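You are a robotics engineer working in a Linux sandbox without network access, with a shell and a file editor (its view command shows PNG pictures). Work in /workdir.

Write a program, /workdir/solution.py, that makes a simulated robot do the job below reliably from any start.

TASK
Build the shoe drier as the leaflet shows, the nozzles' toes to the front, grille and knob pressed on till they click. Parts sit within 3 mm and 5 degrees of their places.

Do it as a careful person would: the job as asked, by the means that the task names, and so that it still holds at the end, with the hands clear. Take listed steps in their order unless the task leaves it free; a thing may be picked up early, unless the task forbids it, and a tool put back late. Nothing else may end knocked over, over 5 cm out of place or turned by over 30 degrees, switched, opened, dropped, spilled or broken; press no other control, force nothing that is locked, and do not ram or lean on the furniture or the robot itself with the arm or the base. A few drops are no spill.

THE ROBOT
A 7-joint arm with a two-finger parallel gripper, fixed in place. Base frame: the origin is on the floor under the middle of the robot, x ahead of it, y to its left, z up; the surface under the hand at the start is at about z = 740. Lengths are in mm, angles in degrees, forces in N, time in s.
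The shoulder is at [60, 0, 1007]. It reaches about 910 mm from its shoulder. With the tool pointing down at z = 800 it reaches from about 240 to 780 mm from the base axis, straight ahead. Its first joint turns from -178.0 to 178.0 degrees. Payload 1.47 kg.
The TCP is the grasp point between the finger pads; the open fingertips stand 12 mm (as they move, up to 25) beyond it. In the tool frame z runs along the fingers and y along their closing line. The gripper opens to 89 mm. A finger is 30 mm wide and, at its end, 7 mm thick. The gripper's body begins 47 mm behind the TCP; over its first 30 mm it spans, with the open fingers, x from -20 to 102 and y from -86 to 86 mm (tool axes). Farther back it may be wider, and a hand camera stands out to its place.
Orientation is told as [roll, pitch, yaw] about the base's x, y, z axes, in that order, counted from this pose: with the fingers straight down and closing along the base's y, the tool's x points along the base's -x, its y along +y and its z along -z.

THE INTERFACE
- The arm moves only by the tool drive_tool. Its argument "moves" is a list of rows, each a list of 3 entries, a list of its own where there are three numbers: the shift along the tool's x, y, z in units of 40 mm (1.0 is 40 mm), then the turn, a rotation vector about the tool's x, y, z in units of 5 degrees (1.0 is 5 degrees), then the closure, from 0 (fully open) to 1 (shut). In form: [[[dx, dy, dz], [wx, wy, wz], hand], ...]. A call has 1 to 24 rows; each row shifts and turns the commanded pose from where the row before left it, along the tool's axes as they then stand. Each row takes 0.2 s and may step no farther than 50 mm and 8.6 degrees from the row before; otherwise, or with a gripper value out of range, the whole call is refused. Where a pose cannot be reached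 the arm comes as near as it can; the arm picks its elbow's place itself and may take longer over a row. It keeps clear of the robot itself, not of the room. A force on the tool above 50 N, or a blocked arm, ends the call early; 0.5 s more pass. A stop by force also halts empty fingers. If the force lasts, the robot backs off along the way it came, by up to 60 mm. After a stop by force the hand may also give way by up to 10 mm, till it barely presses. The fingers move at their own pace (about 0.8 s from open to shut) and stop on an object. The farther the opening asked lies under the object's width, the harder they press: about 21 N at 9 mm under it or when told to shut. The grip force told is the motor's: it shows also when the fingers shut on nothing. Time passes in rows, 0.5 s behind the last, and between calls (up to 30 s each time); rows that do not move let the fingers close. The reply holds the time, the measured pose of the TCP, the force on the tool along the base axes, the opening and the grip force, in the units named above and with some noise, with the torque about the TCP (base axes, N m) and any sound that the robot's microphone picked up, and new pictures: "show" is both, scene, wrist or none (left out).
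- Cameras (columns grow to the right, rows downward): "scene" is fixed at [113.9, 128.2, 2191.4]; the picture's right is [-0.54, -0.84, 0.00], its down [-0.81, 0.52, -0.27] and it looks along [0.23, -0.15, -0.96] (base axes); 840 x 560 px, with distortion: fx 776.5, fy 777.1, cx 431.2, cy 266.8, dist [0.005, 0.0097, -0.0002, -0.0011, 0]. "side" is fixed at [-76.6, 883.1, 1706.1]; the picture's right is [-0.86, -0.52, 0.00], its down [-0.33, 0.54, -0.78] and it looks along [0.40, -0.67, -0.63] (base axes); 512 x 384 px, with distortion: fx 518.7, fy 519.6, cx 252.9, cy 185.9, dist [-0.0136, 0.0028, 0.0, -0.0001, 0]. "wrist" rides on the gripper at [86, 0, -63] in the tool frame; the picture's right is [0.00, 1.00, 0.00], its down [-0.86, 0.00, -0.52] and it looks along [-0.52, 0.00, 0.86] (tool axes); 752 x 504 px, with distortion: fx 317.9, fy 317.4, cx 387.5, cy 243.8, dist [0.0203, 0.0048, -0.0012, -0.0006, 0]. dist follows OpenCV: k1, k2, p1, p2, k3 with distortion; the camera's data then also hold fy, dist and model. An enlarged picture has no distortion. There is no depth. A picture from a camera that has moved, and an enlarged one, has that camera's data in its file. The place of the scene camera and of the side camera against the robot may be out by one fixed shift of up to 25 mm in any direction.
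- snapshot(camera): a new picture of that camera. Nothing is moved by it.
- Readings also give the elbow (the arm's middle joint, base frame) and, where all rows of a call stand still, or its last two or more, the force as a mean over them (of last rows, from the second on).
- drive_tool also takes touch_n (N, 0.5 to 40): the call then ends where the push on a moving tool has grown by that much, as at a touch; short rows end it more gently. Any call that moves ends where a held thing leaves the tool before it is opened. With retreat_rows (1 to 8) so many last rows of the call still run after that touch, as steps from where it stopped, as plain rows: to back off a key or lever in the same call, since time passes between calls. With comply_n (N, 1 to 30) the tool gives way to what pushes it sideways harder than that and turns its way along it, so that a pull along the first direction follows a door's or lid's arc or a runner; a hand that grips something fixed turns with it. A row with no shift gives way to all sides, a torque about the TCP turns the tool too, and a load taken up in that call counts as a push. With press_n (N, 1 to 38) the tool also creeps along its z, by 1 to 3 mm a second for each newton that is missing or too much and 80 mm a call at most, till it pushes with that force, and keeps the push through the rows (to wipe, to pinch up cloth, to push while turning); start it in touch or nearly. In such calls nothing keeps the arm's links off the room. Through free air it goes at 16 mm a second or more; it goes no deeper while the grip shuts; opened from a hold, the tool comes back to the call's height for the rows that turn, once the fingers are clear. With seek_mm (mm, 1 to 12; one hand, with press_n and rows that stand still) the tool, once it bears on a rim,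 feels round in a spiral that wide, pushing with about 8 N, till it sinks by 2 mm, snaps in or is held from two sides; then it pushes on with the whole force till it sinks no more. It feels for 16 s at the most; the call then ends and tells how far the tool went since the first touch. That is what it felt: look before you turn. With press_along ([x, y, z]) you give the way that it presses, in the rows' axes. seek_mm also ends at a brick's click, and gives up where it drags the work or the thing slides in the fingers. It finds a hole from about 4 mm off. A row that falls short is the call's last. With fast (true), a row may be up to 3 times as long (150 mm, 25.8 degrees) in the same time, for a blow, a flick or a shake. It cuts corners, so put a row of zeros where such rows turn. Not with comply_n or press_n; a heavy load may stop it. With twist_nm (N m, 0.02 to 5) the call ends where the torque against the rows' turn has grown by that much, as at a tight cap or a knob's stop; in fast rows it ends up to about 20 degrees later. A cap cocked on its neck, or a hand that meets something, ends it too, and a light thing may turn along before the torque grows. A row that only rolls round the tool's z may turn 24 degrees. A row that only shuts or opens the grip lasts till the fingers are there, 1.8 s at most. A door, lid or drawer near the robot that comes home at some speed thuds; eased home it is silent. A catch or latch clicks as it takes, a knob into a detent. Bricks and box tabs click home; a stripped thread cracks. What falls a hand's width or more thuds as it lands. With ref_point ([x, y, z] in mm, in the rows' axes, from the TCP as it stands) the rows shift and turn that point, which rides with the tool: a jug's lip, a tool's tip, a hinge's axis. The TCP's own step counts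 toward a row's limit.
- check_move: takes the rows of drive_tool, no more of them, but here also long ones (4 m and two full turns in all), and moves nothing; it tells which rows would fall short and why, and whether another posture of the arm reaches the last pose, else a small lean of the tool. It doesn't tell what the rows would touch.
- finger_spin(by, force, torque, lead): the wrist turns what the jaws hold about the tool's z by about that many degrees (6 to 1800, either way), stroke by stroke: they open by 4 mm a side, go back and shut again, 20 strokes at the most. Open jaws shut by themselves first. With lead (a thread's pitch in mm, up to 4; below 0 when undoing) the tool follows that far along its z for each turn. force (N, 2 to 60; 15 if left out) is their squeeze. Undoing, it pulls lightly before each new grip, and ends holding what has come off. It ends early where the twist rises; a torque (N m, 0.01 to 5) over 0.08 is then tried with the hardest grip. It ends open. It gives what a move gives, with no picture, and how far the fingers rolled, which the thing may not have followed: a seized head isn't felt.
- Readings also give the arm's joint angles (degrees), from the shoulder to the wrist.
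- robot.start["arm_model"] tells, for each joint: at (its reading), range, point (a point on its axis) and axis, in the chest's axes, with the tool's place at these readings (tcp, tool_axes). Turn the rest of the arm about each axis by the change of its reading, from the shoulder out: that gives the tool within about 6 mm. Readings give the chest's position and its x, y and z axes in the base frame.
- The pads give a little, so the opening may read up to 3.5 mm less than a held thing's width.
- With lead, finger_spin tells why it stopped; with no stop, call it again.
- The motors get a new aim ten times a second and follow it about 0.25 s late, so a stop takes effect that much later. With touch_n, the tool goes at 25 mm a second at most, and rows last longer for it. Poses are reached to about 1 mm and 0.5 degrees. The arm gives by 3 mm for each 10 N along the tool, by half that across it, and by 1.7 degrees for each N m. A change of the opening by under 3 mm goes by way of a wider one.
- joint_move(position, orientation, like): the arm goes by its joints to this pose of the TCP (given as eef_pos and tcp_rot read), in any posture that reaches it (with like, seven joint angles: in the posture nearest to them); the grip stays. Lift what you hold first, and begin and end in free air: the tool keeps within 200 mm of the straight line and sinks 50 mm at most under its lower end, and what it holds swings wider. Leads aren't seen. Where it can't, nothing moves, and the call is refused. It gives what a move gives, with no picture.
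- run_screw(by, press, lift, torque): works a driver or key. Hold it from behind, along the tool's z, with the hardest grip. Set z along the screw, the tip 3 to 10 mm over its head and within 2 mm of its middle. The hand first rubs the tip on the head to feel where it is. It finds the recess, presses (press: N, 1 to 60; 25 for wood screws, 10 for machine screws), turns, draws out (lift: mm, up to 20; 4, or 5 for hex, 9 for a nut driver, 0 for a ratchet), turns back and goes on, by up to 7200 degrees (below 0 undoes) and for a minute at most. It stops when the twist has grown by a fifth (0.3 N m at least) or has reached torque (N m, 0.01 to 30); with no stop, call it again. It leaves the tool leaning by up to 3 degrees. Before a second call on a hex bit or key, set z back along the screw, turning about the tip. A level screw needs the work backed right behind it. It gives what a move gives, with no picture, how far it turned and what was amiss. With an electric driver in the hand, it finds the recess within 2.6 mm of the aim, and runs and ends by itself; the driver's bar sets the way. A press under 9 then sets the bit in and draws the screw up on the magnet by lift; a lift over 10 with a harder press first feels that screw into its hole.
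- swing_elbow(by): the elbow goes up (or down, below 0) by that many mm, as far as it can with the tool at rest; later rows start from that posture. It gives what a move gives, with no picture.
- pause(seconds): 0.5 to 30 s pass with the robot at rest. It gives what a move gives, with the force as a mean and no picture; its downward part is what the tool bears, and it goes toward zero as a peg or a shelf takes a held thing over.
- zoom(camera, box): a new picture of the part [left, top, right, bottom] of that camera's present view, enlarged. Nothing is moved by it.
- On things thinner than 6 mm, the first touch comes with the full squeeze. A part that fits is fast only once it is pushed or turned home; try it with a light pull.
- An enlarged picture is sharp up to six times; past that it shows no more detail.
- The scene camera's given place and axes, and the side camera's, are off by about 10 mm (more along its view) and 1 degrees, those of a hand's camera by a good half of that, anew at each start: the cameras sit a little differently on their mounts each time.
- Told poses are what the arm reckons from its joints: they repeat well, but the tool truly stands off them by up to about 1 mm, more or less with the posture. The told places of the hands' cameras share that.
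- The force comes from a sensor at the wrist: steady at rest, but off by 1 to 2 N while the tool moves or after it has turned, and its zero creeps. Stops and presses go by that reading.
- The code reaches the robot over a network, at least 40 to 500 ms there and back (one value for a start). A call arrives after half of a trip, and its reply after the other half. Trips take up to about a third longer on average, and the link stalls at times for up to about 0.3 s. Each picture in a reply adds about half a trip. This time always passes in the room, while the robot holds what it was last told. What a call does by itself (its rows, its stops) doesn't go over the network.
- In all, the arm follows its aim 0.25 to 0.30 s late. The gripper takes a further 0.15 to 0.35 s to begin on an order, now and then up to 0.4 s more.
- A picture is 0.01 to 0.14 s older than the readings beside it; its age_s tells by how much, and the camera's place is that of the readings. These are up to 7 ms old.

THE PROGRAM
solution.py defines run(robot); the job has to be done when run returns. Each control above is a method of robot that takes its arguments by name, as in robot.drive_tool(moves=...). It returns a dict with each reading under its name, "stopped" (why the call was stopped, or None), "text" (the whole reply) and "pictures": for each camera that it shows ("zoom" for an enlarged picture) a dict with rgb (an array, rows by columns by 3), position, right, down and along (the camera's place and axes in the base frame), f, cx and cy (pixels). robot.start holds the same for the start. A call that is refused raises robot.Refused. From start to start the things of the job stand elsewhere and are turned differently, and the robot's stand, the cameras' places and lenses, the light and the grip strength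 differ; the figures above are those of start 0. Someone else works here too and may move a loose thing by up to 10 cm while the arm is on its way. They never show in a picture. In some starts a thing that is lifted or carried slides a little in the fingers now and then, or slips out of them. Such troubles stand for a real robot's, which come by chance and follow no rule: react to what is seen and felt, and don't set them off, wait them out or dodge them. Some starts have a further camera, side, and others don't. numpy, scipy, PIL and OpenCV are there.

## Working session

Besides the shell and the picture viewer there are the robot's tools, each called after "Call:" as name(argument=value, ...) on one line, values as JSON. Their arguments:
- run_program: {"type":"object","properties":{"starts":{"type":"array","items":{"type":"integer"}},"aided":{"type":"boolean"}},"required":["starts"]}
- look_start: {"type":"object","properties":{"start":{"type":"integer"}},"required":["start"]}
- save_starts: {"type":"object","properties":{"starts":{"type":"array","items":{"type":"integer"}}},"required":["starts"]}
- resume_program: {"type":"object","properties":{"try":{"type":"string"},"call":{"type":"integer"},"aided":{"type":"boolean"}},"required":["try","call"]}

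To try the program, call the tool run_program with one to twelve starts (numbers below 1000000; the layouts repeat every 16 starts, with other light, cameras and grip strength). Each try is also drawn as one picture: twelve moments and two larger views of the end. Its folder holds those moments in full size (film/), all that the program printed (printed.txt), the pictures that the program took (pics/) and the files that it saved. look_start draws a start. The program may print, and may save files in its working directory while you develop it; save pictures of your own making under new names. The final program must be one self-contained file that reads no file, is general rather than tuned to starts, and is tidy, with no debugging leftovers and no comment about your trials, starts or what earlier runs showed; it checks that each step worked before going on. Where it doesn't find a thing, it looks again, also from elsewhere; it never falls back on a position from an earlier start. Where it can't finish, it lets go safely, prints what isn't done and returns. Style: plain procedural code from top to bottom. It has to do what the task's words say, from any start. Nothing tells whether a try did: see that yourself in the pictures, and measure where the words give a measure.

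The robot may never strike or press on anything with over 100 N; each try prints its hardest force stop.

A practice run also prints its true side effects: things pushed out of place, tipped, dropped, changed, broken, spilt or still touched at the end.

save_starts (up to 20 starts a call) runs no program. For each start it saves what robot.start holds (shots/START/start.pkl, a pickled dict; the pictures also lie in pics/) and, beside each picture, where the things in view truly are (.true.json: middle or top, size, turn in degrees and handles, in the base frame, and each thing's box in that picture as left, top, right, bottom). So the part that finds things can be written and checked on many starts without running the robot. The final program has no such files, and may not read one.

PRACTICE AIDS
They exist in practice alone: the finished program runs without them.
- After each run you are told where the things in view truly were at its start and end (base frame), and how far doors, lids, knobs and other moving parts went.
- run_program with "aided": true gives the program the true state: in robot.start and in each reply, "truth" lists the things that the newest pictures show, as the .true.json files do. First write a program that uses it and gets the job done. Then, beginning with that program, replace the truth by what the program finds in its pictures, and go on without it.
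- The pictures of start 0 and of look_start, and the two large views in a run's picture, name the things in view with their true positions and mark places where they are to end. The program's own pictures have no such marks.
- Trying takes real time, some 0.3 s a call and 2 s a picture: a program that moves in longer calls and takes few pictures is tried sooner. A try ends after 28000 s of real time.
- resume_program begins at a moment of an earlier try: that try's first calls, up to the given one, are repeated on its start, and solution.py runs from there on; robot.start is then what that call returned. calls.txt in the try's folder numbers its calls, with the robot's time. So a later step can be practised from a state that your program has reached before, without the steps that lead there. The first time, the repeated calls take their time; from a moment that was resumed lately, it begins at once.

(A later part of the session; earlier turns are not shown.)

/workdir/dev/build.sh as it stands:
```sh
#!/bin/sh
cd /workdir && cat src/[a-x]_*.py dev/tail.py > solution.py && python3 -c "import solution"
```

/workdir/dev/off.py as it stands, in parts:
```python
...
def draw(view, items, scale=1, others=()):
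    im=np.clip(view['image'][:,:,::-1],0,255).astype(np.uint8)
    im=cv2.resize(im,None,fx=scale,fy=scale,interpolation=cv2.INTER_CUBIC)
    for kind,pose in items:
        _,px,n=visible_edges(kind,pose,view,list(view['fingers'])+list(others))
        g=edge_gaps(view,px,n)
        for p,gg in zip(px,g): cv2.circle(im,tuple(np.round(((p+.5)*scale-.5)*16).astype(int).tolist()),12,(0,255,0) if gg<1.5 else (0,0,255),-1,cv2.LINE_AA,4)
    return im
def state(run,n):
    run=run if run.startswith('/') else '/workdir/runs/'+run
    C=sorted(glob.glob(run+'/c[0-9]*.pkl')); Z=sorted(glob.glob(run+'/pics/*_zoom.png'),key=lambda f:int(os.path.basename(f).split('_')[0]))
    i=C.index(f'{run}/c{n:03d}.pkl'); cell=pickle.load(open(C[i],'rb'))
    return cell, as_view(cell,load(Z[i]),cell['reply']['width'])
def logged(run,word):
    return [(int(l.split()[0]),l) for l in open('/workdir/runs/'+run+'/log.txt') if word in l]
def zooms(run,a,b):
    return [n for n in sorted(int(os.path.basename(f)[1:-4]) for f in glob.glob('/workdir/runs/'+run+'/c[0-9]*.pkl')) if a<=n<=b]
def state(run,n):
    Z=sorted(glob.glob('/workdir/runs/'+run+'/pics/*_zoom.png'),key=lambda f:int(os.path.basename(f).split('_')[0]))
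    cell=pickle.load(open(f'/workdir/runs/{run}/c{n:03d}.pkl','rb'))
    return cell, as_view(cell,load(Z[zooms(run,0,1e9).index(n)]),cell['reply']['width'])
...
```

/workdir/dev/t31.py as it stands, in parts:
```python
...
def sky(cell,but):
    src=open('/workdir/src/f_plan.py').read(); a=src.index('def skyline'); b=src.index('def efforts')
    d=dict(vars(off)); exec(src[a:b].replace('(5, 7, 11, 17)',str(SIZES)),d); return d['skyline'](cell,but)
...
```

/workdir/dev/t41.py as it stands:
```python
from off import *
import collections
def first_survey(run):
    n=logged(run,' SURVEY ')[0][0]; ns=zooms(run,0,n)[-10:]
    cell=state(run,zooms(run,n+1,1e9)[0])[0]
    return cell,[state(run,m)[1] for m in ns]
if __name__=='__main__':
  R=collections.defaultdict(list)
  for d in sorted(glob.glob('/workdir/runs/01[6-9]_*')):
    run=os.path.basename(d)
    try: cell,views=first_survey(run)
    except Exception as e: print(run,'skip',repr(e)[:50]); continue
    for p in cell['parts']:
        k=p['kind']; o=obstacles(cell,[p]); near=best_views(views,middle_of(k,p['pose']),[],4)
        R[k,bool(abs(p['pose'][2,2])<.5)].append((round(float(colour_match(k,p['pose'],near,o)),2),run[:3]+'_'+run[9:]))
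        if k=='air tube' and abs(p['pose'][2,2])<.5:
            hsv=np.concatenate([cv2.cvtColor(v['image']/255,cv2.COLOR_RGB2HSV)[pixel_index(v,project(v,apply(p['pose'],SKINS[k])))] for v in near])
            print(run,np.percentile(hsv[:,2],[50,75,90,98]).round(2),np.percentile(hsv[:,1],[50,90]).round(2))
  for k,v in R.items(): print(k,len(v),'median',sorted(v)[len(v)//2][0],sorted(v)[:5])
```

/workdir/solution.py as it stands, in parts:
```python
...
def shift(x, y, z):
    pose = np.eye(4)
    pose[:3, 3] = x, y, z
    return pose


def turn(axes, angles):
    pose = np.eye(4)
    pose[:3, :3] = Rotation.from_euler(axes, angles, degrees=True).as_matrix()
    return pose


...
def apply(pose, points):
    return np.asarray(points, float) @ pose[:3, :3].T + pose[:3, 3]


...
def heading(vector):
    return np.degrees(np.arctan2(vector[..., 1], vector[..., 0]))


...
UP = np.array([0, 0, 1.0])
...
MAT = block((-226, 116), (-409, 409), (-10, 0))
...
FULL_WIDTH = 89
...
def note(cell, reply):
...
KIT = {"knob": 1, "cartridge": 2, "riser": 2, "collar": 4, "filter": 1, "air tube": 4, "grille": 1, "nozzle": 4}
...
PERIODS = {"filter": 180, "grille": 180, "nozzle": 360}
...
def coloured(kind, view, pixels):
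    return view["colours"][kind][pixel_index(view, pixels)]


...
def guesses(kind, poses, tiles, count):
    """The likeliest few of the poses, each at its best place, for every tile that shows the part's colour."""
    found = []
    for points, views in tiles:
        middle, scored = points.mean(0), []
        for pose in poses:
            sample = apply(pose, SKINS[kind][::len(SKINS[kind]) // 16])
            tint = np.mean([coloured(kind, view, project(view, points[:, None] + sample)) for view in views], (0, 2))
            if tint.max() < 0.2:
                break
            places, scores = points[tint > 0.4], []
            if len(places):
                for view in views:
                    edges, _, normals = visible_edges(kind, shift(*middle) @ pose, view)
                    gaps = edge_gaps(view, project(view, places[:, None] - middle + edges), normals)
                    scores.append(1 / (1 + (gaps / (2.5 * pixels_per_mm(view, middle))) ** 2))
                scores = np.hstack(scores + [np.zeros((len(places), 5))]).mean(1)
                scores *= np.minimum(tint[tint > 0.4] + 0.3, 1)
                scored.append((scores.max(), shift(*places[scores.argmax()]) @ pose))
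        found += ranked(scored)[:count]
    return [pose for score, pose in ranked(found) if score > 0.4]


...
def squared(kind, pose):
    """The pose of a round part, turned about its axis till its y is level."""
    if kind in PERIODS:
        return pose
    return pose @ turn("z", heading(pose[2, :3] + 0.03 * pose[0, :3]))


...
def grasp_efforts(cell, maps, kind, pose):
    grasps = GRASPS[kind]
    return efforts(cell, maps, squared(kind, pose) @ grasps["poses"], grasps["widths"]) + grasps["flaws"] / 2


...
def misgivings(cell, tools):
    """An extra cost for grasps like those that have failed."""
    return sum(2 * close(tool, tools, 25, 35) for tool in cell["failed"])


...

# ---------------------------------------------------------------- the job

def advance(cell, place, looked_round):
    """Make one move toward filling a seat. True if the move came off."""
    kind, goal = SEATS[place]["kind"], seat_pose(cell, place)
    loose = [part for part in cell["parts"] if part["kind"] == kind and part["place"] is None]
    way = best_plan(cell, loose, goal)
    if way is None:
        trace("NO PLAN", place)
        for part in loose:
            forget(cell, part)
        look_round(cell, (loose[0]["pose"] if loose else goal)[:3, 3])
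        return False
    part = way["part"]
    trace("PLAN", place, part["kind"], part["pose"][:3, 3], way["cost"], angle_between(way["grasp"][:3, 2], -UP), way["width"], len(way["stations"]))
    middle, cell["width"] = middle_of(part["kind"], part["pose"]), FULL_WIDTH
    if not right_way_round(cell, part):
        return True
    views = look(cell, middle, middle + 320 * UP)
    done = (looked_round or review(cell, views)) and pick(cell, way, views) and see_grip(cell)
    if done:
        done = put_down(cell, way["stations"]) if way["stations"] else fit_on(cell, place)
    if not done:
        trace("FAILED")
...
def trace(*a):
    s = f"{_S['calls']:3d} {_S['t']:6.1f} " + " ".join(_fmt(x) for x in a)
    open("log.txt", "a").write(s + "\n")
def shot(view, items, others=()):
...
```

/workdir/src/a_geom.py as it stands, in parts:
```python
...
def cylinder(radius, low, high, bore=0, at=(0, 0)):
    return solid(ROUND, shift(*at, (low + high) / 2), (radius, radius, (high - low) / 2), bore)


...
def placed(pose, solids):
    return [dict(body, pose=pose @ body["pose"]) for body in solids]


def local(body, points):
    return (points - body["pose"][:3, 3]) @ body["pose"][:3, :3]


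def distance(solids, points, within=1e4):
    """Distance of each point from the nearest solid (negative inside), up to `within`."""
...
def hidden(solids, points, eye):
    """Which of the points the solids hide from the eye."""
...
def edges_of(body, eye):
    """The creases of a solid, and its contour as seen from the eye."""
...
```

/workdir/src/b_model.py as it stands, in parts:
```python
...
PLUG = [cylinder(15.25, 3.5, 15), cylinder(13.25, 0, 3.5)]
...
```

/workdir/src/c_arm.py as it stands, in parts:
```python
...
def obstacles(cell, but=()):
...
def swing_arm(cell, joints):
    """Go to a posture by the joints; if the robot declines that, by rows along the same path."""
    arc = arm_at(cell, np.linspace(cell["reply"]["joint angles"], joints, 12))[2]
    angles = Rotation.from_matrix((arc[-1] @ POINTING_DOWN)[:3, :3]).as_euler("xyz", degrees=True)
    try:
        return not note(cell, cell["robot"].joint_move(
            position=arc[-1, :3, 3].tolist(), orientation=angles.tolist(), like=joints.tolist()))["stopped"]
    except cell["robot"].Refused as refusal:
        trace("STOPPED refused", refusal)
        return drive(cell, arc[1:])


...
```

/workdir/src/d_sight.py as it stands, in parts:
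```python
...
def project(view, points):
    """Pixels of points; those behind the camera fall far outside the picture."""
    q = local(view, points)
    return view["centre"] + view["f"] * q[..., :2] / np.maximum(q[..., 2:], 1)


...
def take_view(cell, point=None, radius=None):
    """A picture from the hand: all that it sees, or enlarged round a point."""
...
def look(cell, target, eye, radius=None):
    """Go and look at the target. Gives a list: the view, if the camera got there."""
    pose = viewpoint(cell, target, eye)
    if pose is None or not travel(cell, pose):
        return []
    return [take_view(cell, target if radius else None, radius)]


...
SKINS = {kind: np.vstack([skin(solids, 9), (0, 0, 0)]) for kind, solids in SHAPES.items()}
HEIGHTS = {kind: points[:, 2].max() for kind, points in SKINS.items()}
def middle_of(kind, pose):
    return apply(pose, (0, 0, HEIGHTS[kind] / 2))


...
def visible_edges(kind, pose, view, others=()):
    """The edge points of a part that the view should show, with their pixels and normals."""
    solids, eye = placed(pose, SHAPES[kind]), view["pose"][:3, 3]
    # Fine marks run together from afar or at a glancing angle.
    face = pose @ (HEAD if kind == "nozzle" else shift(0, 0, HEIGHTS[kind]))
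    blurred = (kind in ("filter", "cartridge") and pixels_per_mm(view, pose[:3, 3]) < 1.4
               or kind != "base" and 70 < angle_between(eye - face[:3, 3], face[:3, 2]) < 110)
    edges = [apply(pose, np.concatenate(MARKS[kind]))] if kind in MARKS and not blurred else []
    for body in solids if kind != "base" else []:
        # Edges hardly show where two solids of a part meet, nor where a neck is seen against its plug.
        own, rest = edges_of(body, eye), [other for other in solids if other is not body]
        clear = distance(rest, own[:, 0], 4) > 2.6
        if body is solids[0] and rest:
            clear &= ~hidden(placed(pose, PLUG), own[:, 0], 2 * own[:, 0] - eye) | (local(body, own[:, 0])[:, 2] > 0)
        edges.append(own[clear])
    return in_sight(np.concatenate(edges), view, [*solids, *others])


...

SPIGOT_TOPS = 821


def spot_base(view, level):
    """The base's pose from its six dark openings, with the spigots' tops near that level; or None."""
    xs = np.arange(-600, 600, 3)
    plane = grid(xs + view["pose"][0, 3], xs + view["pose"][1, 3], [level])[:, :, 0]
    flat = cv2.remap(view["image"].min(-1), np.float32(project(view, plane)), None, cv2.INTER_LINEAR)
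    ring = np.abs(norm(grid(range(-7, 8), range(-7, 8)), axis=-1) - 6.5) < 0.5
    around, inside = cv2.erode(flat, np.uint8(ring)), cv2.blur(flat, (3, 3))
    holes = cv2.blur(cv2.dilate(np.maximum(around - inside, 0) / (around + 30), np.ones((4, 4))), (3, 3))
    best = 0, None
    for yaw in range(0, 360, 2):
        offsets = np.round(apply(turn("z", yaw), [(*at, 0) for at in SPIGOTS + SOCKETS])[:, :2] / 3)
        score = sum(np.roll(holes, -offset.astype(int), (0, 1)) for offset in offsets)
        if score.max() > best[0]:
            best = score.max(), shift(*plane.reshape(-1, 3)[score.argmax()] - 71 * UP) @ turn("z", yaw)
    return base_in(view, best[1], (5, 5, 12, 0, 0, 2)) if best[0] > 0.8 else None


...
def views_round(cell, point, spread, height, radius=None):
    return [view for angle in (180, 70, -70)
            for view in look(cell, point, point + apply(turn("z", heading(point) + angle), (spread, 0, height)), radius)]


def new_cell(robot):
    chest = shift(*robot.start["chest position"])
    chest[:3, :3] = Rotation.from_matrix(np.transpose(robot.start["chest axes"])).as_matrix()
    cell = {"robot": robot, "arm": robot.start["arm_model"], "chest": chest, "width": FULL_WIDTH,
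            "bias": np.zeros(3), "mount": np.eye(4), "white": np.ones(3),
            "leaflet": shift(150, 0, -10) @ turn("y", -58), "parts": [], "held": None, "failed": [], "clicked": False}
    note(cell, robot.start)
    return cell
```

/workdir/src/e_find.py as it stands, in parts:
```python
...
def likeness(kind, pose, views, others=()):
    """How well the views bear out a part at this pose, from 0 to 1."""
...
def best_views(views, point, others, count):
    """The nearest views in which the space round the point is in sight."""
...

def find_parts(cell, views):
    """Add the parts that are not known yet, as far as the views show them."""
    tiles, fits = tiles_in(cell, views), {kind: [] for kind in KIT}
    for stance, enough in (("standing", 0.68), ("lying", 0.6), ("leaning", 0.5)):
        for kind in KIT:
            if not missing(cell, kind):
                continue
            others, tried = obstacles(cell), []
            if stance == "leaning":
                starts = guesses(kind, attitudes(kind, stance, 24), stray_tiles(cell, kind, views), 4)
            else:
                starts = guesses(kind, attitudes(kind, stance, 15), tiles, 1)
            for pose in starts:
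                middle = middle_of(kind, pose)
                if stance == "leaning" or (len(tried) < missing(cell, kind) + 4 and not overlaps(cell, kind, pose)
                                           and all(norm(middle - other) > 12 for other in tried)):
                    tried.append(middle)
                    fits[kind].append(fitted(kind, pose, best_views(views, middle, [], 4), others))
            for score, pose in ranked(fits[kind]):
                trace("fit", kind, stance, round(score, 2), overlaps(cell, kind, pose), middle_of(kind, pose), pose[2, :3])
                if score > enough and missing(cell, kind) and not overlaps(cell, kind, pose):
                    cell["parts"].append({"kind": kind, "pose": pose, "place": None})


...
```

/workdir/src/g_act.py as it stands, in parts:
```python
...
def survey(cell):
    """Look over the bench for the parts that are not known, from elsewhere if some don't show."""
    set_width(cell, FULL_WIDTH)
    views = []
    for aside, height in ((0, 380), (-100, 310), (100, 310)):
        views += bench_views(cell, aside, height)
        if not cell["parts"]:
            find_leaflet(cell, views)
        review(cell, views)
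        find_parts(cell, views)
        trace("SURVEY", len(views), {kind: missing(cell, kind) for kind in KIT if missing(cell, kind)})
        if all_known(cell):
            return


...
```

```bash
cd /workdir; grep -E "SURVEY|fit nozzle (lying|leaning)|see nozzle|PLAN 1[5-8]" runs/019_start66/log.txt | grep -v True | cut -c1-150 | head -50; cd dev; cat > t43.py <<'E'
from t41 import *
rows=[]
for run in ('019_start66','017_start18','017_start34'):
    cell,views=first_survey(run)
    n=logged(run,' PLAN ')[0][0]; cell=state(run,zooms(run,n+1,1e9)[0])[0]
    p=[p for p in cell['parts'] if p['kind']=='nozzle' and p['pose'][2,2]<.7][0]; mid=middle_of('nozzle',p['pose']); ims=[]
    near=best_views(views,mid,[],4); print(run,p['pose'][2,:3],mid,likeness('nozzle',p['pose'],near,obstacles(cell,[p])))
    for v in near:
        c=project(v,mid).astype(int); im=draw(dict(v,image=v['image']*1.6),[('nozzle',p['pose'])],3,obstacles(cell,[p]))
        im=cv2.copyMakeBorder(im,160,160,160,160,0)
        ims.append(im[c[1]*3:c[1]*3+320,c[0]*3:c[0]*3+320])
    rows.append(np.hstack(ims))
cv2.imwrite('o1.png',np.vstack(rows))
E
OMP_NUM_THREADS=1 python t43.py
```

```text
 67   79.5 fit nozzle lying 0.49 False [ 582.81 -146.88  768.87] [ 0.18 -0.98 -0.04]
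 67   79.5 fit nozzle leaning 0.49 False [ 582.81 -146.88  768.87] [ 0.18 -0.98 -0.04]
 67   79.5 fit nozzle leaning 0.47 False [ 582.57 -146.57  767.15] [ 0.18 -0.98 -0.04]
 67   79.5 fit nozzle leaning 0.47 False [ 582.6  -146.56  767.28] [ 0.17 -0.98 -0.03]
 67   79.5 fit nozzle leaning 0.26 False [ 577.14 -147.44  782.95] [-0.76 -0.6   0.26]
 67   79.5 SURVEY 10 {'nozzle': 1}
107  153.2 fit nozzle lying 0.53 False [ 583.   -147.17  768.87] [ 0.18 -0.98 -0.04]
107  153.2 fit nozzle leaning 0.53 False [ 583.   -147.17  768.87] [ 0.18 -0.98 -0.04]
107  153.2 SURVEY 20 {}
536  843.9 PLAN 15 nozzle [ 625.56 -235.27  750.96] 0.08 0.00 False
544  855.1 see nozzle 0.95 [ 0.29 -0.11  0.  ] 0.00 s086.jpg
560  881.9 see nozzle 0.89 [ 0.95 -0.47 -0.  ] 0.00 s090.jpg
560  881.9 PLAN 16 nozzle [ 510.15 -235.35  750.96] 0.06 0.00 False
568  892.6 see nozzle 0.94 [ 0.8  -0.13  0.  ] 0.00 s091.jpg
584  916.5 see nozzle 0.93 [ 0.03  0.33 -0.  ] 0.00 s095.jpg
584  916.5 PLAN 17 nozzle [ 472.39 -123.47  750.96] 1.79 12.00 False
592  929.1 see nozzle 0.73 [-0.36 -0.92 -0.  ] 0.00 s096.jpg
608  954.4 see nozzle 0.94 [ 0.46  0.55 -0.  ] 0.00 s100.jpg
616  967.9 see nozzle 0.72 [ 0.94  0.36 -0.  ] 0.12 s101.jpg
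632  995.6 see nozzle 0.92 [ 0.07 -0.08 -1.09] 2.05 s104.jpg
632  995.6 PLAN 18 nozzle [491.83 330.4  749.87] 0.01 0.00 False
640 1005.9 see nozzle 0.94 [-0.59 -0.5  -0.  ] 0.00 s105.jpg
656 1030.9 see nozzle 0.93 [ 0.46 -0.75 -0.  ] 0.00 s109.jpg
019_start66 [ 0.18 -0.98 -0.04] [ 583.   -147.17  768.87] 0.45348837209302323Traceback (most recent call last):
  File "/workdir/dev/t43.py", line 5, in <module>
    n=logged(run,' PLAN ')[0][0]; cell=state(run,zooms(run,n+1,1e9)[0])[0]
      ~~~~~~~~~~~~~~~~~~~~^^^
IndexError: list index out of range
```

View /workdir/dev/o1.png

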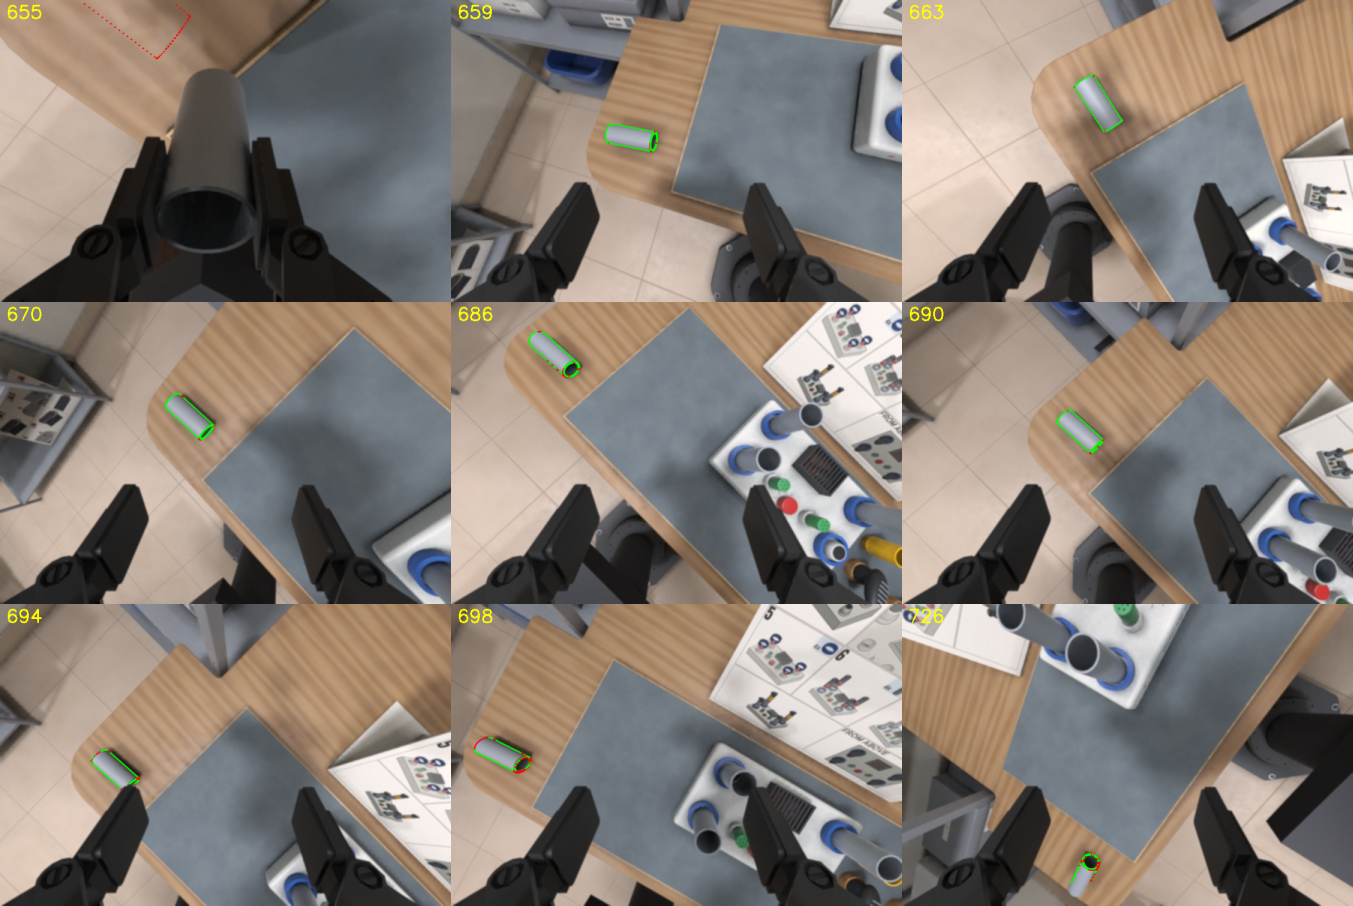

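```bash
cd /workdir/dev; sed -i "s/n=logged(run,' PLAN ')\[0\]\[0\]/n=logged(run,'0 {}')[0][0]/" t43.py; OMP_NUM_THREADS=1 python t43.py
```

```text
019_start66 [ 0.18 -0.98 -0.04] [ 583.   -147.17  768.87] 0.45348837209302323
017_start18 [ 0.2  -0.98  0.02] [ 584.   -144.29  766.55] 0.4517543859649123
017_start34 [ 0.18 -0.98 -0.04] [ 584.07 -143.6   767.56] 0.44516129032258067
```

View /workdir/dev/o1.png

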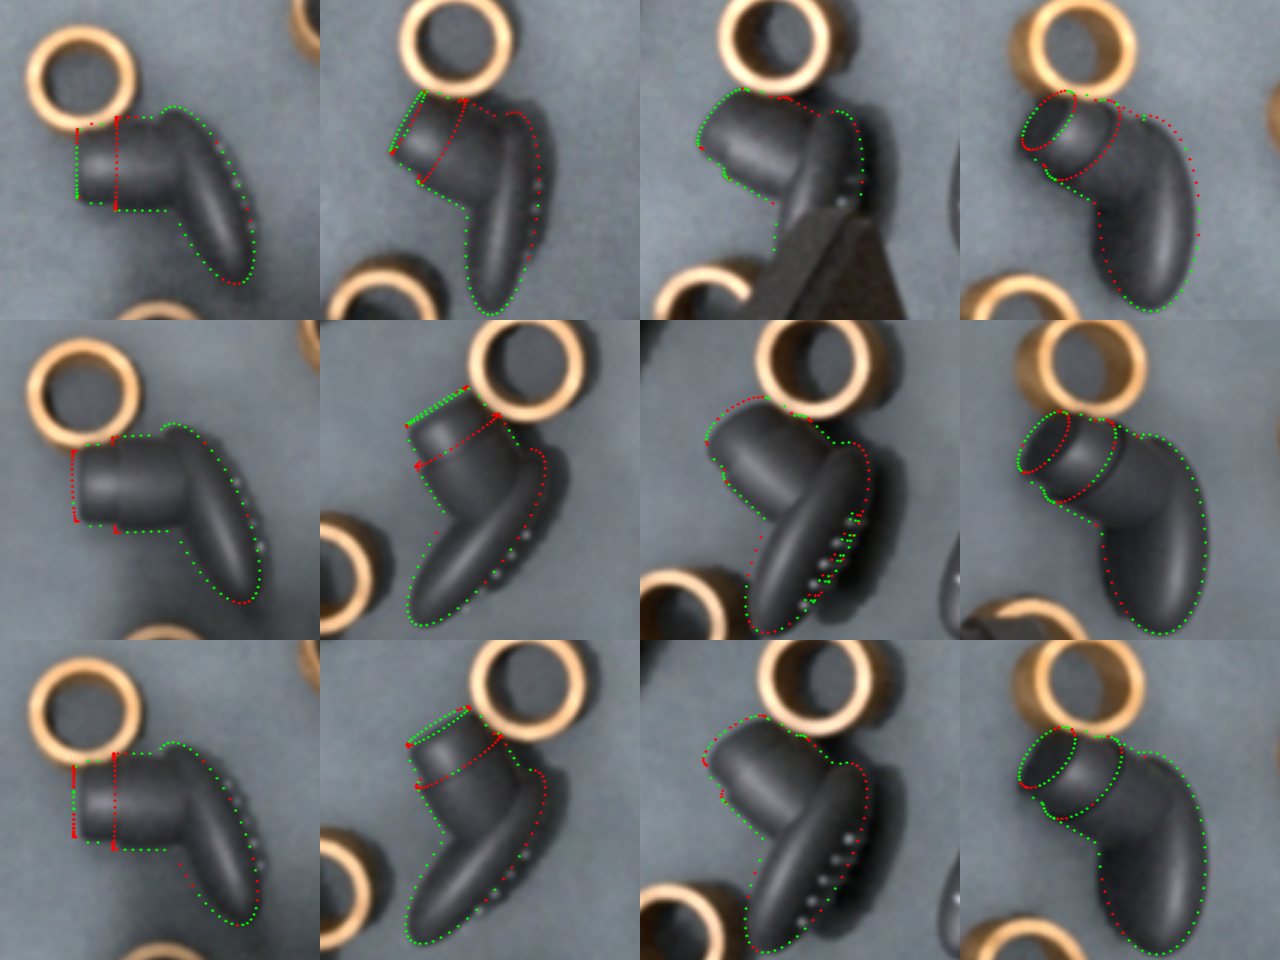

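```bash
cd /workdir && python - <<'E'
def sub(f,a,b):
    s=open(f).read(); assert s.count(a)==1,(f,a,s.count(a)); open(f,'w').write(s.replace(a,b))
sub('src/d_sight.py','''        # Edges hardly show where two solids of a part meet, nor where a neck is seen against its plug.
        own, rest = edges_of(body, eye), [other for other in solids if other is not body]
        clear = distance(rest, own[:, 0], 4) > 2.6
        if body is solids[0] and rest:
            clear &= ~hidden(placed(pose, PLUG), own[:, 0], 2 * own[:, 0] - eye) | (local(body, own[:, 0])[:, 2] > 0)
''','''        # Edges hardly show where two solids of a part meet, nor where a shoulder is seen against the part.
        own, rest = edges_of(body, eye), [other for other in solids if other is not body]
        clear = distance(rest, own[:, 0], 4) > 2.6
        if body is solids[0] and rest:
            behind = placed(pose, PLUG + [cylinder(15.25, 14, 39)] * (kind == "nozzle"))
            clear &= ~hidden(behind, own[:, 0], 2 * own[:, 0] - eye) | (local(body, own[:, 0])[:, 2] > 0)
''')
E
cd dev; cat >> t43.py <<'E'
for run in ('019_start66','017_start18','017_start34','017_start2','018_start50'):
    cell,views=first_survey(run); cell['parts']=[p for p in cell['parts'] if p['kind']!='nozzle']; print(run); find_parts(cell,views)
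E
OMP_NUM_THREADS=1 python t43.py | grep -v True | cut -c1-120
```

```text
019_start66 [ 0.18 -0.98 -0.04] [ 583.   -147.17  768.87] 0.5051813471502591
017_start18 [ 0.2  -0.98  0.02] [ 584.   -144.29  766.55] 0.4672897196261682
017_start34 [ 0.18 -0.98 -0.04] [ 584.07 -143.6   767.56] 0.46080760095011875
019_start66
fit nozzle standing 0.86 False [ 625.56 -235.27  784.57] [-0.  0.  1.]
fit nozzle standing 0.8 False [ 510.15 -235.35  784.57] [-0.  0.  1.]
fit nozzle standing 0.8 False [ 472.39 -123.47  784.57] [-0.  0.  1.]
fit nozzle lying 0.53 False [ 582.83 -146.95  768.87] [ 0.18 -0.98 -0.04]
stray nozzle [ 571.71 -150.01  776.37] 574 3
stray nozzle [ 502.15 -264.32  773.96] 502 3
stray nozzle [ 500.63 -143.98  769.44] 456 3
stray nozzle [ 614.01 -259.02  766.9 ] 411 3
fit nozzle leaning 0.53 False [ 582.66 -146.61  767.49] [ 0.15 -0.99 -0.02]
017_start18
fit nozzle standing 0.89 False [ 626.24 -234.4   784.08] [-0. -0.  1.]
fit nozzle standing 0.88 False [ 472.51 -123.74  784.08] [-0. -0.  1.]
fit nozzle standing 0.84 False [ 511.24 -234.6   784.08] [-0.  0.  1.]
fit nozzle lying 0.6 False [ 583.78 -146.1   768.38] [ 0.18 -0.98 -0.04]
017_start34
fit nozzle standing 0.85 False [ 626.38 -233.88  783.26] [-0.  0.  1.]
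fit nozzle standing 0.84 False [ 473.38 -122.09  783.26] [-0. -0.  1.]
fit nozzle standing 0.83 False [ 511.19 -234.39  783.26] [-0.  0.  1.]
fit nozzle standing 0.14 False [692.98  98.81 828.26] [ 0. -0.  1.]
fit nozzle lying 0.61 False [ 583.78 -145.54  767.56] [ 0.18 -0.98 -0.04]
fit nozzle lying 0.14 False [692.98  98.81 828.26] [ 0. -0.  1.]
017_start2
fit nozzle standing 0.9 False [ 627.33 -234.77  783.96] [-0.  0.  1.]
fit nozzle standing 0.87 False [ 512.54 -235.08  783.96] [-0.  0.  1.]
fit nozzle standing 0.84 False [ 473.55 -123.72  783.96] [-0. -0.  1.]
fit nozzle lying 0.65 False [ 584.43 -146.49  768.26] [ 0.18 -0.98 -0.04]
018_start50
fit nozzle standing 0.93 False [ 625.35 -236.18  783.84] [-0. -0.  1.]
fit nozzle standing 0.88 False [ 472.65 -125.35  783.84] [-0. -0.  1.]
fit nozzle standing 0.82 False [ 510.48 -236.93  783.84] [-0. -0.  1.]
fit nozzle lying 0.7 False [ 582.76 -148.25  768.14] [ 0.18 -0.98 -0.04]
```

View /workdir/dev/o1.png

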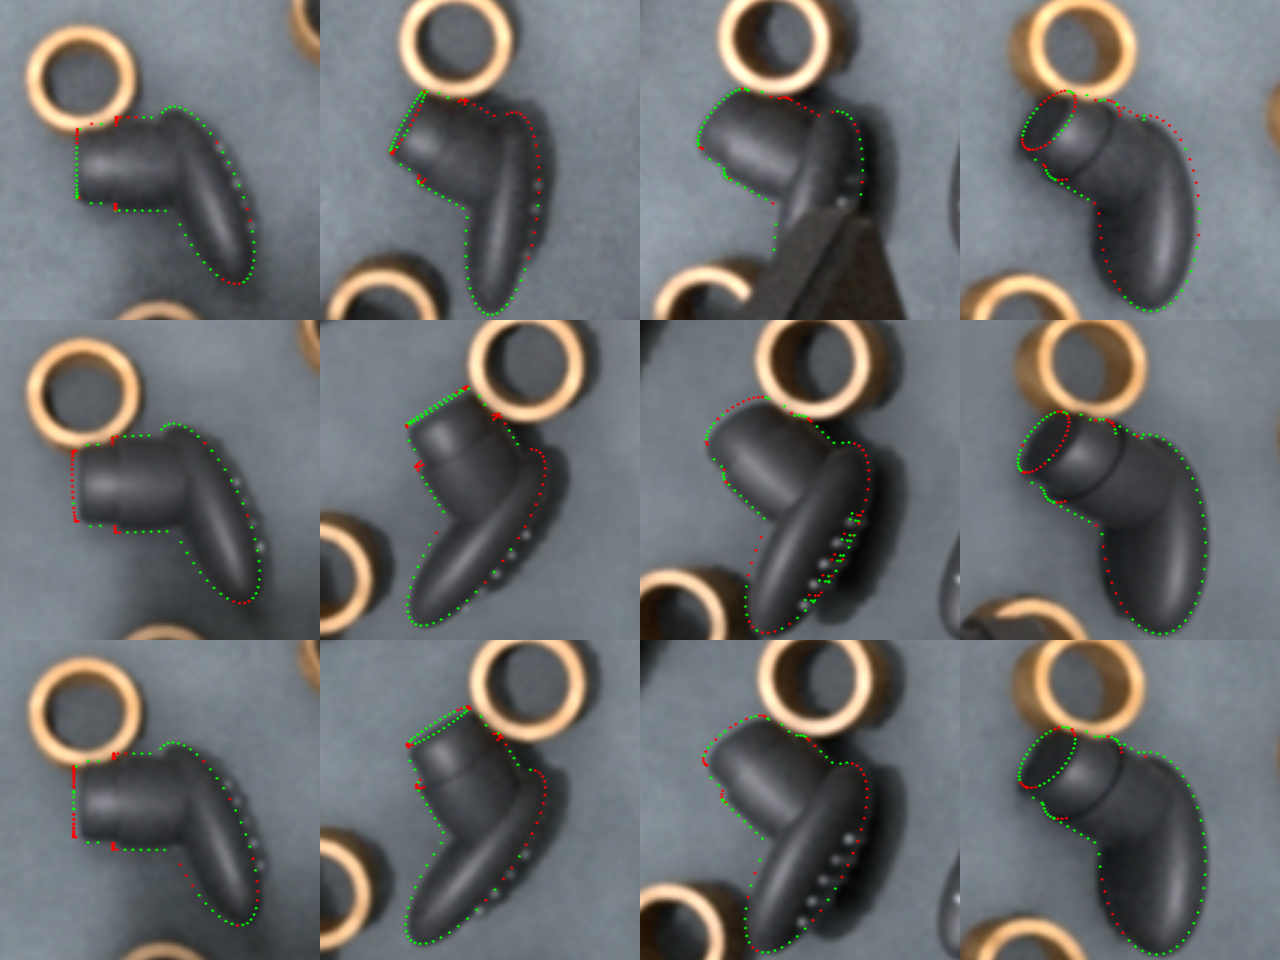

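```bash
cd /workdir && python - <<'E'
def sub(f,a,b):
    s=open(f).read(); assert s.count(a)==1,(f,a,s.count(a)); open(f,'w').write(s.replace(a,b))
sub('src/e_find.py','''def find_parts(cell, views):
    """Add the parts that are not known yet, as far as the views show them."""''','''def find_parts(cell, views, least=0.5):
    """Add the parts that are not known yet, as far as the views show them with at least that likeness."""''')
sub('src/e_find.py','''("leaning", 0.5)):''','''("leaning", least)):''')
sub('src/g_act.py','''    for aside, height in ((0, 380), (-100, 310), (100, 310)):''','''    for aside, height, least in ((0, 380, 0.5), (-100, 310, 0.45), (100, 310, 0.4)):''')
sub('src/g_act.py','''        find_parts(cell, views)
        trace("SURVEY"''','''        find_parts(cell, views, least)
        trace("SURVEY"''')
sub('src/c_arm.py','''    except cell["robot"].Refused as refusal:
        trace("STOPPED refused", refusal)''','''    except cell["robot"].Refused:
        trace("STOPPED refused")''')
sub('src/d_sight.py','''SPIGOT_TOPS = 821

''','''# The height of the table, and of the spigots' tops over the base's foot.
TABLE_TOP, SPIGOT_TOPS = 740, 71

''')
sub('src/d_sight.py','''def spot_base(view, level):
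    """The base's pose from its six dark openings, with the spigots' tops near that level; or None."""''','''def spot_base(view, level):
    """The pose of the base, which stands at about that level, from its six dark openings; or None."""''')
sub('src/d_sight.py','''[level])[:, :, 0]''','''[level + SPIGOT_TOPS])[:, :, 0]''')
sub('src/d_sight.py''' - 71 * UP)''',''' - SPIGOT_TOPS * UP)''')
sub('src/d_sight.py','''spot_base(take_view(cell), SPIGOT_TOPS)''','''spot_base(take_view(cell), TABLE_TOP + 2 * MAT["half"][2])''')
sub('src/d_sight.py','''spot_base(view, cell["base"][2, 3] + 71)''','''spot_base(view, cell["base"][2, 3])''')
E
cat > dev/final.sh <<'E'
#!/bin/sh
cd /workdir && cat src/[a-x]_*.py | grep -v '^ *trace(' > solution.py && python3 -c "import solution" && rm -rf __pycache__; wc -l solution.py; grep -n "trace\|shot(" solution.py; awk 'length > 116 {print FILENAME": "FNR": "length": "$0}' solution.py
E
sh dev/final.sh
```

```text
1690 solution.py
solution.py: 355: 119:                & (np.abs(joints[:, 2::2]) < (70, 100, 160)).all(1) & (joints[:, 1] > -50) & (np.abs(joints[:, 5]) > 10)
solution.py: 783: 119:     for yaw, tilt, away in ((0, 31, 330), (60, 5, 300), (120, -5, 310), (0, -5, 270), (-60, 25, 350), (-120, -5, 310)):
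solution.py: 824: 121:             for view in look(cell, point, point + apply(turn("z", heading(point) + angle), (spread, 0, height)), radius)]
solution.py: 832: 118:             "leaflet": shift(150, 0, -10) @ turn("y", -58), "parts": [], "held": None, "failed": [], "clicked": False}
solution.py: 940: 117:             tint = np.mean([coloured(kind, view, project(view, points[:, None] + sample)) for view in views], (0, 2))
solution.py: 1054: 117:     inside = [(8, y, 0) for y in range(-200, 201, 40)] + [(x, y, 0) for x in range(10, 100, 20) for y in (-205, 205)]
solution.py: 1077: 117: SIDE_HOLDS = {kind: [(turn("z", side) @ shift(0, 0, HEIGHTS[kind] / 2) @ turn("y", 90), round(HEIGHTS[kind]), 180, 4)
solution.py: 1206: 119:     room = distance([body for body in obstacles(cell, [part]) if body["pose"][2, 3] > cell["base"][2, 3]], points, 110)
solution.py: 1228: 117:     """The first move of the best way to the goal by so many stops at most: a grasp, and where to stop, if at all."""
solution.py: 1231: 122:     here = grasp_efforts(cell, maps, kind, part["pose"]) + misgivings(cell, squared(kind, part["pose"]) @ grasps["poses"])
solution.py: 1281: 123:     return {"cost": costs.min(), "part": part, "grasp": inv(pose) @ tools[costs.argmin()], "width": widths[costs.argmin()],
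solution.py: 1550: 123:     top = apply(part["pose"], (-17, 0, 58)) if kind == "nozzle" else middle_of(kind, part["pose"]) + HEIGHTS[kind] / 2 * UP  File "<stdin>", line 24
    sub('src/d_sight.py''' - 71 * UP)''',''' - SPIGOT_TOPS * UP)''')
                                                               ^
SyntaxError: unmatched ')'
```

```bash
cd /workdir && cat > dev/ed.py <<'E'
def sub(f,a,b):
    f='/workdir/src/'+f+'.py'; s=open(f).read(); assert s.count(a)==1,(f,a,s.count(a)); open(f,'w').write(s.replace(a,b))
E
cd dev && python - <<'E'
from ed import sub
sub('e_find','''def find_parts(cell, views):
    """Add the parts that are not known yet, as far as the views show them."""''','''def find_parts(cell, views, least=0.5):
    """Add the parts that are not known yet, as far as the views show them with at least that likeness."""''')
sub('e_find','''("leaning", 0.5)):''','''("leaning", least)):''')
sub('g_act','''    for aside, height in ((0, 380), (-100, 310), (100, 310)):''','''    for aside, height, least in ((0, 380, 0.5), (-100, 310, 0.45), (100, 310, 0.4)):''')
sub('g_act','''        find_parts(cell, views)
        trace("SURVEY"''','''        find_parts(cell, views, least)
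        trace("SURVEY"''')
sub('c_arm','''    except cell["robot"].Refused as refusal:
        trace("STOPPED refused", refusal)''','''    except cell["robot"].Refused:
        trace("STOPPED refused")''')
sub('d_sight','''SPIGOT_TOPS = 821

''','''# The rough height of the mat on the table, and that of the spigots' tops over the base's foot.
MAT_LEVEL, SPIGOT_TOPS = 750, 71

''')
sub('d_sight','''def spot_base(view, level):
    """The base's pose from its six dark openings, with the spigots' tops near that level; or None."""''','''def spot_base(view, level):
    """The pose of the base, which stands at about that level, from its six dark openings; or None."""''')
sub('d_sight','''[level])[:, :, 0]''','''[level + SPIGOT_TOPS])[:, :, 0]''')
sub('d_sight',''' - 71 * UP)''',''' - SPIGOT_TOPS * UP)''')
sub('d_sight','''spot_base(take_view(cell), SPIGOT_TOPS)''','''spot_base(take_view(cell), MAT_LEVEL)''')
sub('d_sight','''spot_base(view, cell["base"][2, 3] + 71)''','''spot_base(view, cell["base"][2, 3])''')
sub('c_arm','''               & (np.abs(joints[:, 2::2]) < (70, 100, 160)).all(1) & (joints[:, 1] > -50) & (np.abs(joints[:, 5]) > 10)
''','''               & (np.abs(joints[:, 2::2]) < (70, 100, 160)).all(1)
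               & (joints[:, 1] > -50) & (np.abs(joints[:, 5]) > 10)
''')
sub('d_sight','''    for yaw, tilt, away in ((0, 31, 330), (60, 5, 300), (120, -5, 310), (0, -5, 270), (-60, 25, 350), (-120, -5, 310)):
''','''    for yaw, tilt, away in ((0, 31, 330), (60, 5, 300), (120, -5, 310),
                            (0, -5, 270), (-60, 25, 350), (-120, -5, 310)):
''')
sub('d_sight','''    return [view for angle in (180, 70, -70)
            for view in look(cell, point, point + apply(turn("z", heading(point) + angle), (spread, 0, height)), radius)]
''','''    """Views of a point from three sides."""
    eyes = [point + apply(turn("z", heading(point) + angle), (spread, 0, height)) for angle in (180, 70, -70)]
    return [view for eye in eyes for view in look(cell, point, eye, radius)]
''')
s=open('/workdir/src/d_sight.py').read(); i=s.index('\n\ndef new_cell'); open('/workdir/src/d_sight.py','w').write(s[:i])
sub('g_act','''# ---------------------------------------------------------------- the job

''','''# ---------------------------------------------------------------- the job

def new_cell(robot):
    """All that is known of the robot and the bench. The base's pose is added once it has been found."""
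    chest = shift(*robot.start["chest position"])
    chest[:3, :3] = Rotation.from_matrix(np.transpose(robot.start["chest axes"])).as_matrix()
    cell = {
        "robot": robot, "arm": robot.start["arm_model"], "chest": chest,
        "width": FULL_WIDTH,        # the opening that the fingers were last told
        "bias": np.zeros(3),        # added to the tool's readings
        "mount": np.eye(4),         # the hand camera's true pose against its told one
        "white": np.ones(3),        # the colour of the light
        "leaflet": shift(150, 0, -10) @ turn("y", -58),     # kept clear of until it has been measured
        "parts": [],                # each with its kind, its pose and the number of its seat, once it is in one
        "held": None,               # the part in the hand; "grip" is its pose there and "span" its width
        "failed": [],               # tool poses of grasps that came to nothing
        "clicked": False,
    }
    note(cell, robot.start)
    return cell


''')
sub('e_find','''            sample = apply(pose, SKINS[kind][::len(SKINS[kind]) // 16])
            tint = np.mean([coloured(kind, view, project(view, points[:, None] + sample)) for view in views], (0, 2))
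''','''            sample = points[:, None] + apply(pose, SKINS[kind][::len(SKINS[kind]) // 16])
            tint = np.mean([coloured(kind, view, project(view, sample)) for view in views], (0, 2))
''')
sub('e_find','''    inside = [(8, y, 0) for y in range(-200, 201, 40)] + [(x, y, 0) for x in range(10, 100, 20) for y in (-205, 205)]
''','''    inside = ([(8, y, 0) for y in range(-200, 201, 40)]
              + [(x, y, 0) for x in range(10, 100, 20) for y in (-205, 205)])
''')
sub('f_plan','''SIDE_HOLDS = {kind: [(turn("z", side) @ shift(0, 0, HEIGHTS[kind] / 2) @ turn("y", 90), round(HEIGHTS[kind]), 180, 4)
                     for side in range(0, 360 if kind in PERIODS else 1, 90)] for kind in KIT}
''','''SIDE_HOLDS = {kind: [(turn("z", side) @ shift(0, 0, height / 2) @ turn("y", 90), round(height), 180, 4)
                     for side in range(0, 360 if kind in PERIODS else 1, 90)] for kind, height in HEIGHTS.items()}
''')
sub('f_plan','''    room = distance([body for body in obstacles(cell, [part]) if body["pose"][2, 3] > cell["base"][2, 3]], points, 110)
''','''    things = [body for body in obstacles(cell, [part]) if body["pose"][2, 3] > cell["base"][2, 3]]
    room = distance(things, points, 110)
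''')
sub('f_plan','''"""The first move of the best way to the goal by so many stops at most: a grasp, and where to stop, if at all."""''','''"""The first move of the best way to the goal by so many stops at most: a grasp, and the stop if any."""''')
sub('f_plan','''    here = grasp_efforts(cell, maps, kind, part["pose"]) + misgivings(cell, squared(kind, part["pose"]) @ grasps["poses"])
''','''    here = grasp_efforts(cell, maps, kind, part["pose"])
    here += misgivings(cell, squared(kind, part["pose"]) @ grasps["poses"])
''')
sub('f_plan','''    return {"cost": costs.min(), "part": part, "grasp": inv(pose) @ tools[costs.argmin()], "width": widths[costs.argmin()],
''','''    best = costs.argmin()
    return {"cost": costs[best], "part": part, "grasp": inv(pose) @ tools[best], "width": widths[best],
''')
sub('g_act','''    top = apply(part["pose"], (-17, 0, 58)) if kind == "nozzle" else middle_of(kind, part["pose"]) + HEIGHTS[kind] / 2 * UP
''','''    top = middle_of(kind, part["pose"]) + HEIGHTS[kind] / 2 * UP
    if kind == "nozzle":
        top = apply(part["pose"], (-17, 0, 58))
''')
E
cd ..; sh dev/final.sh; sh dev/build.sh; wc -l solution.py
```

```text
1710 solution.py
1777 solution.py
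```

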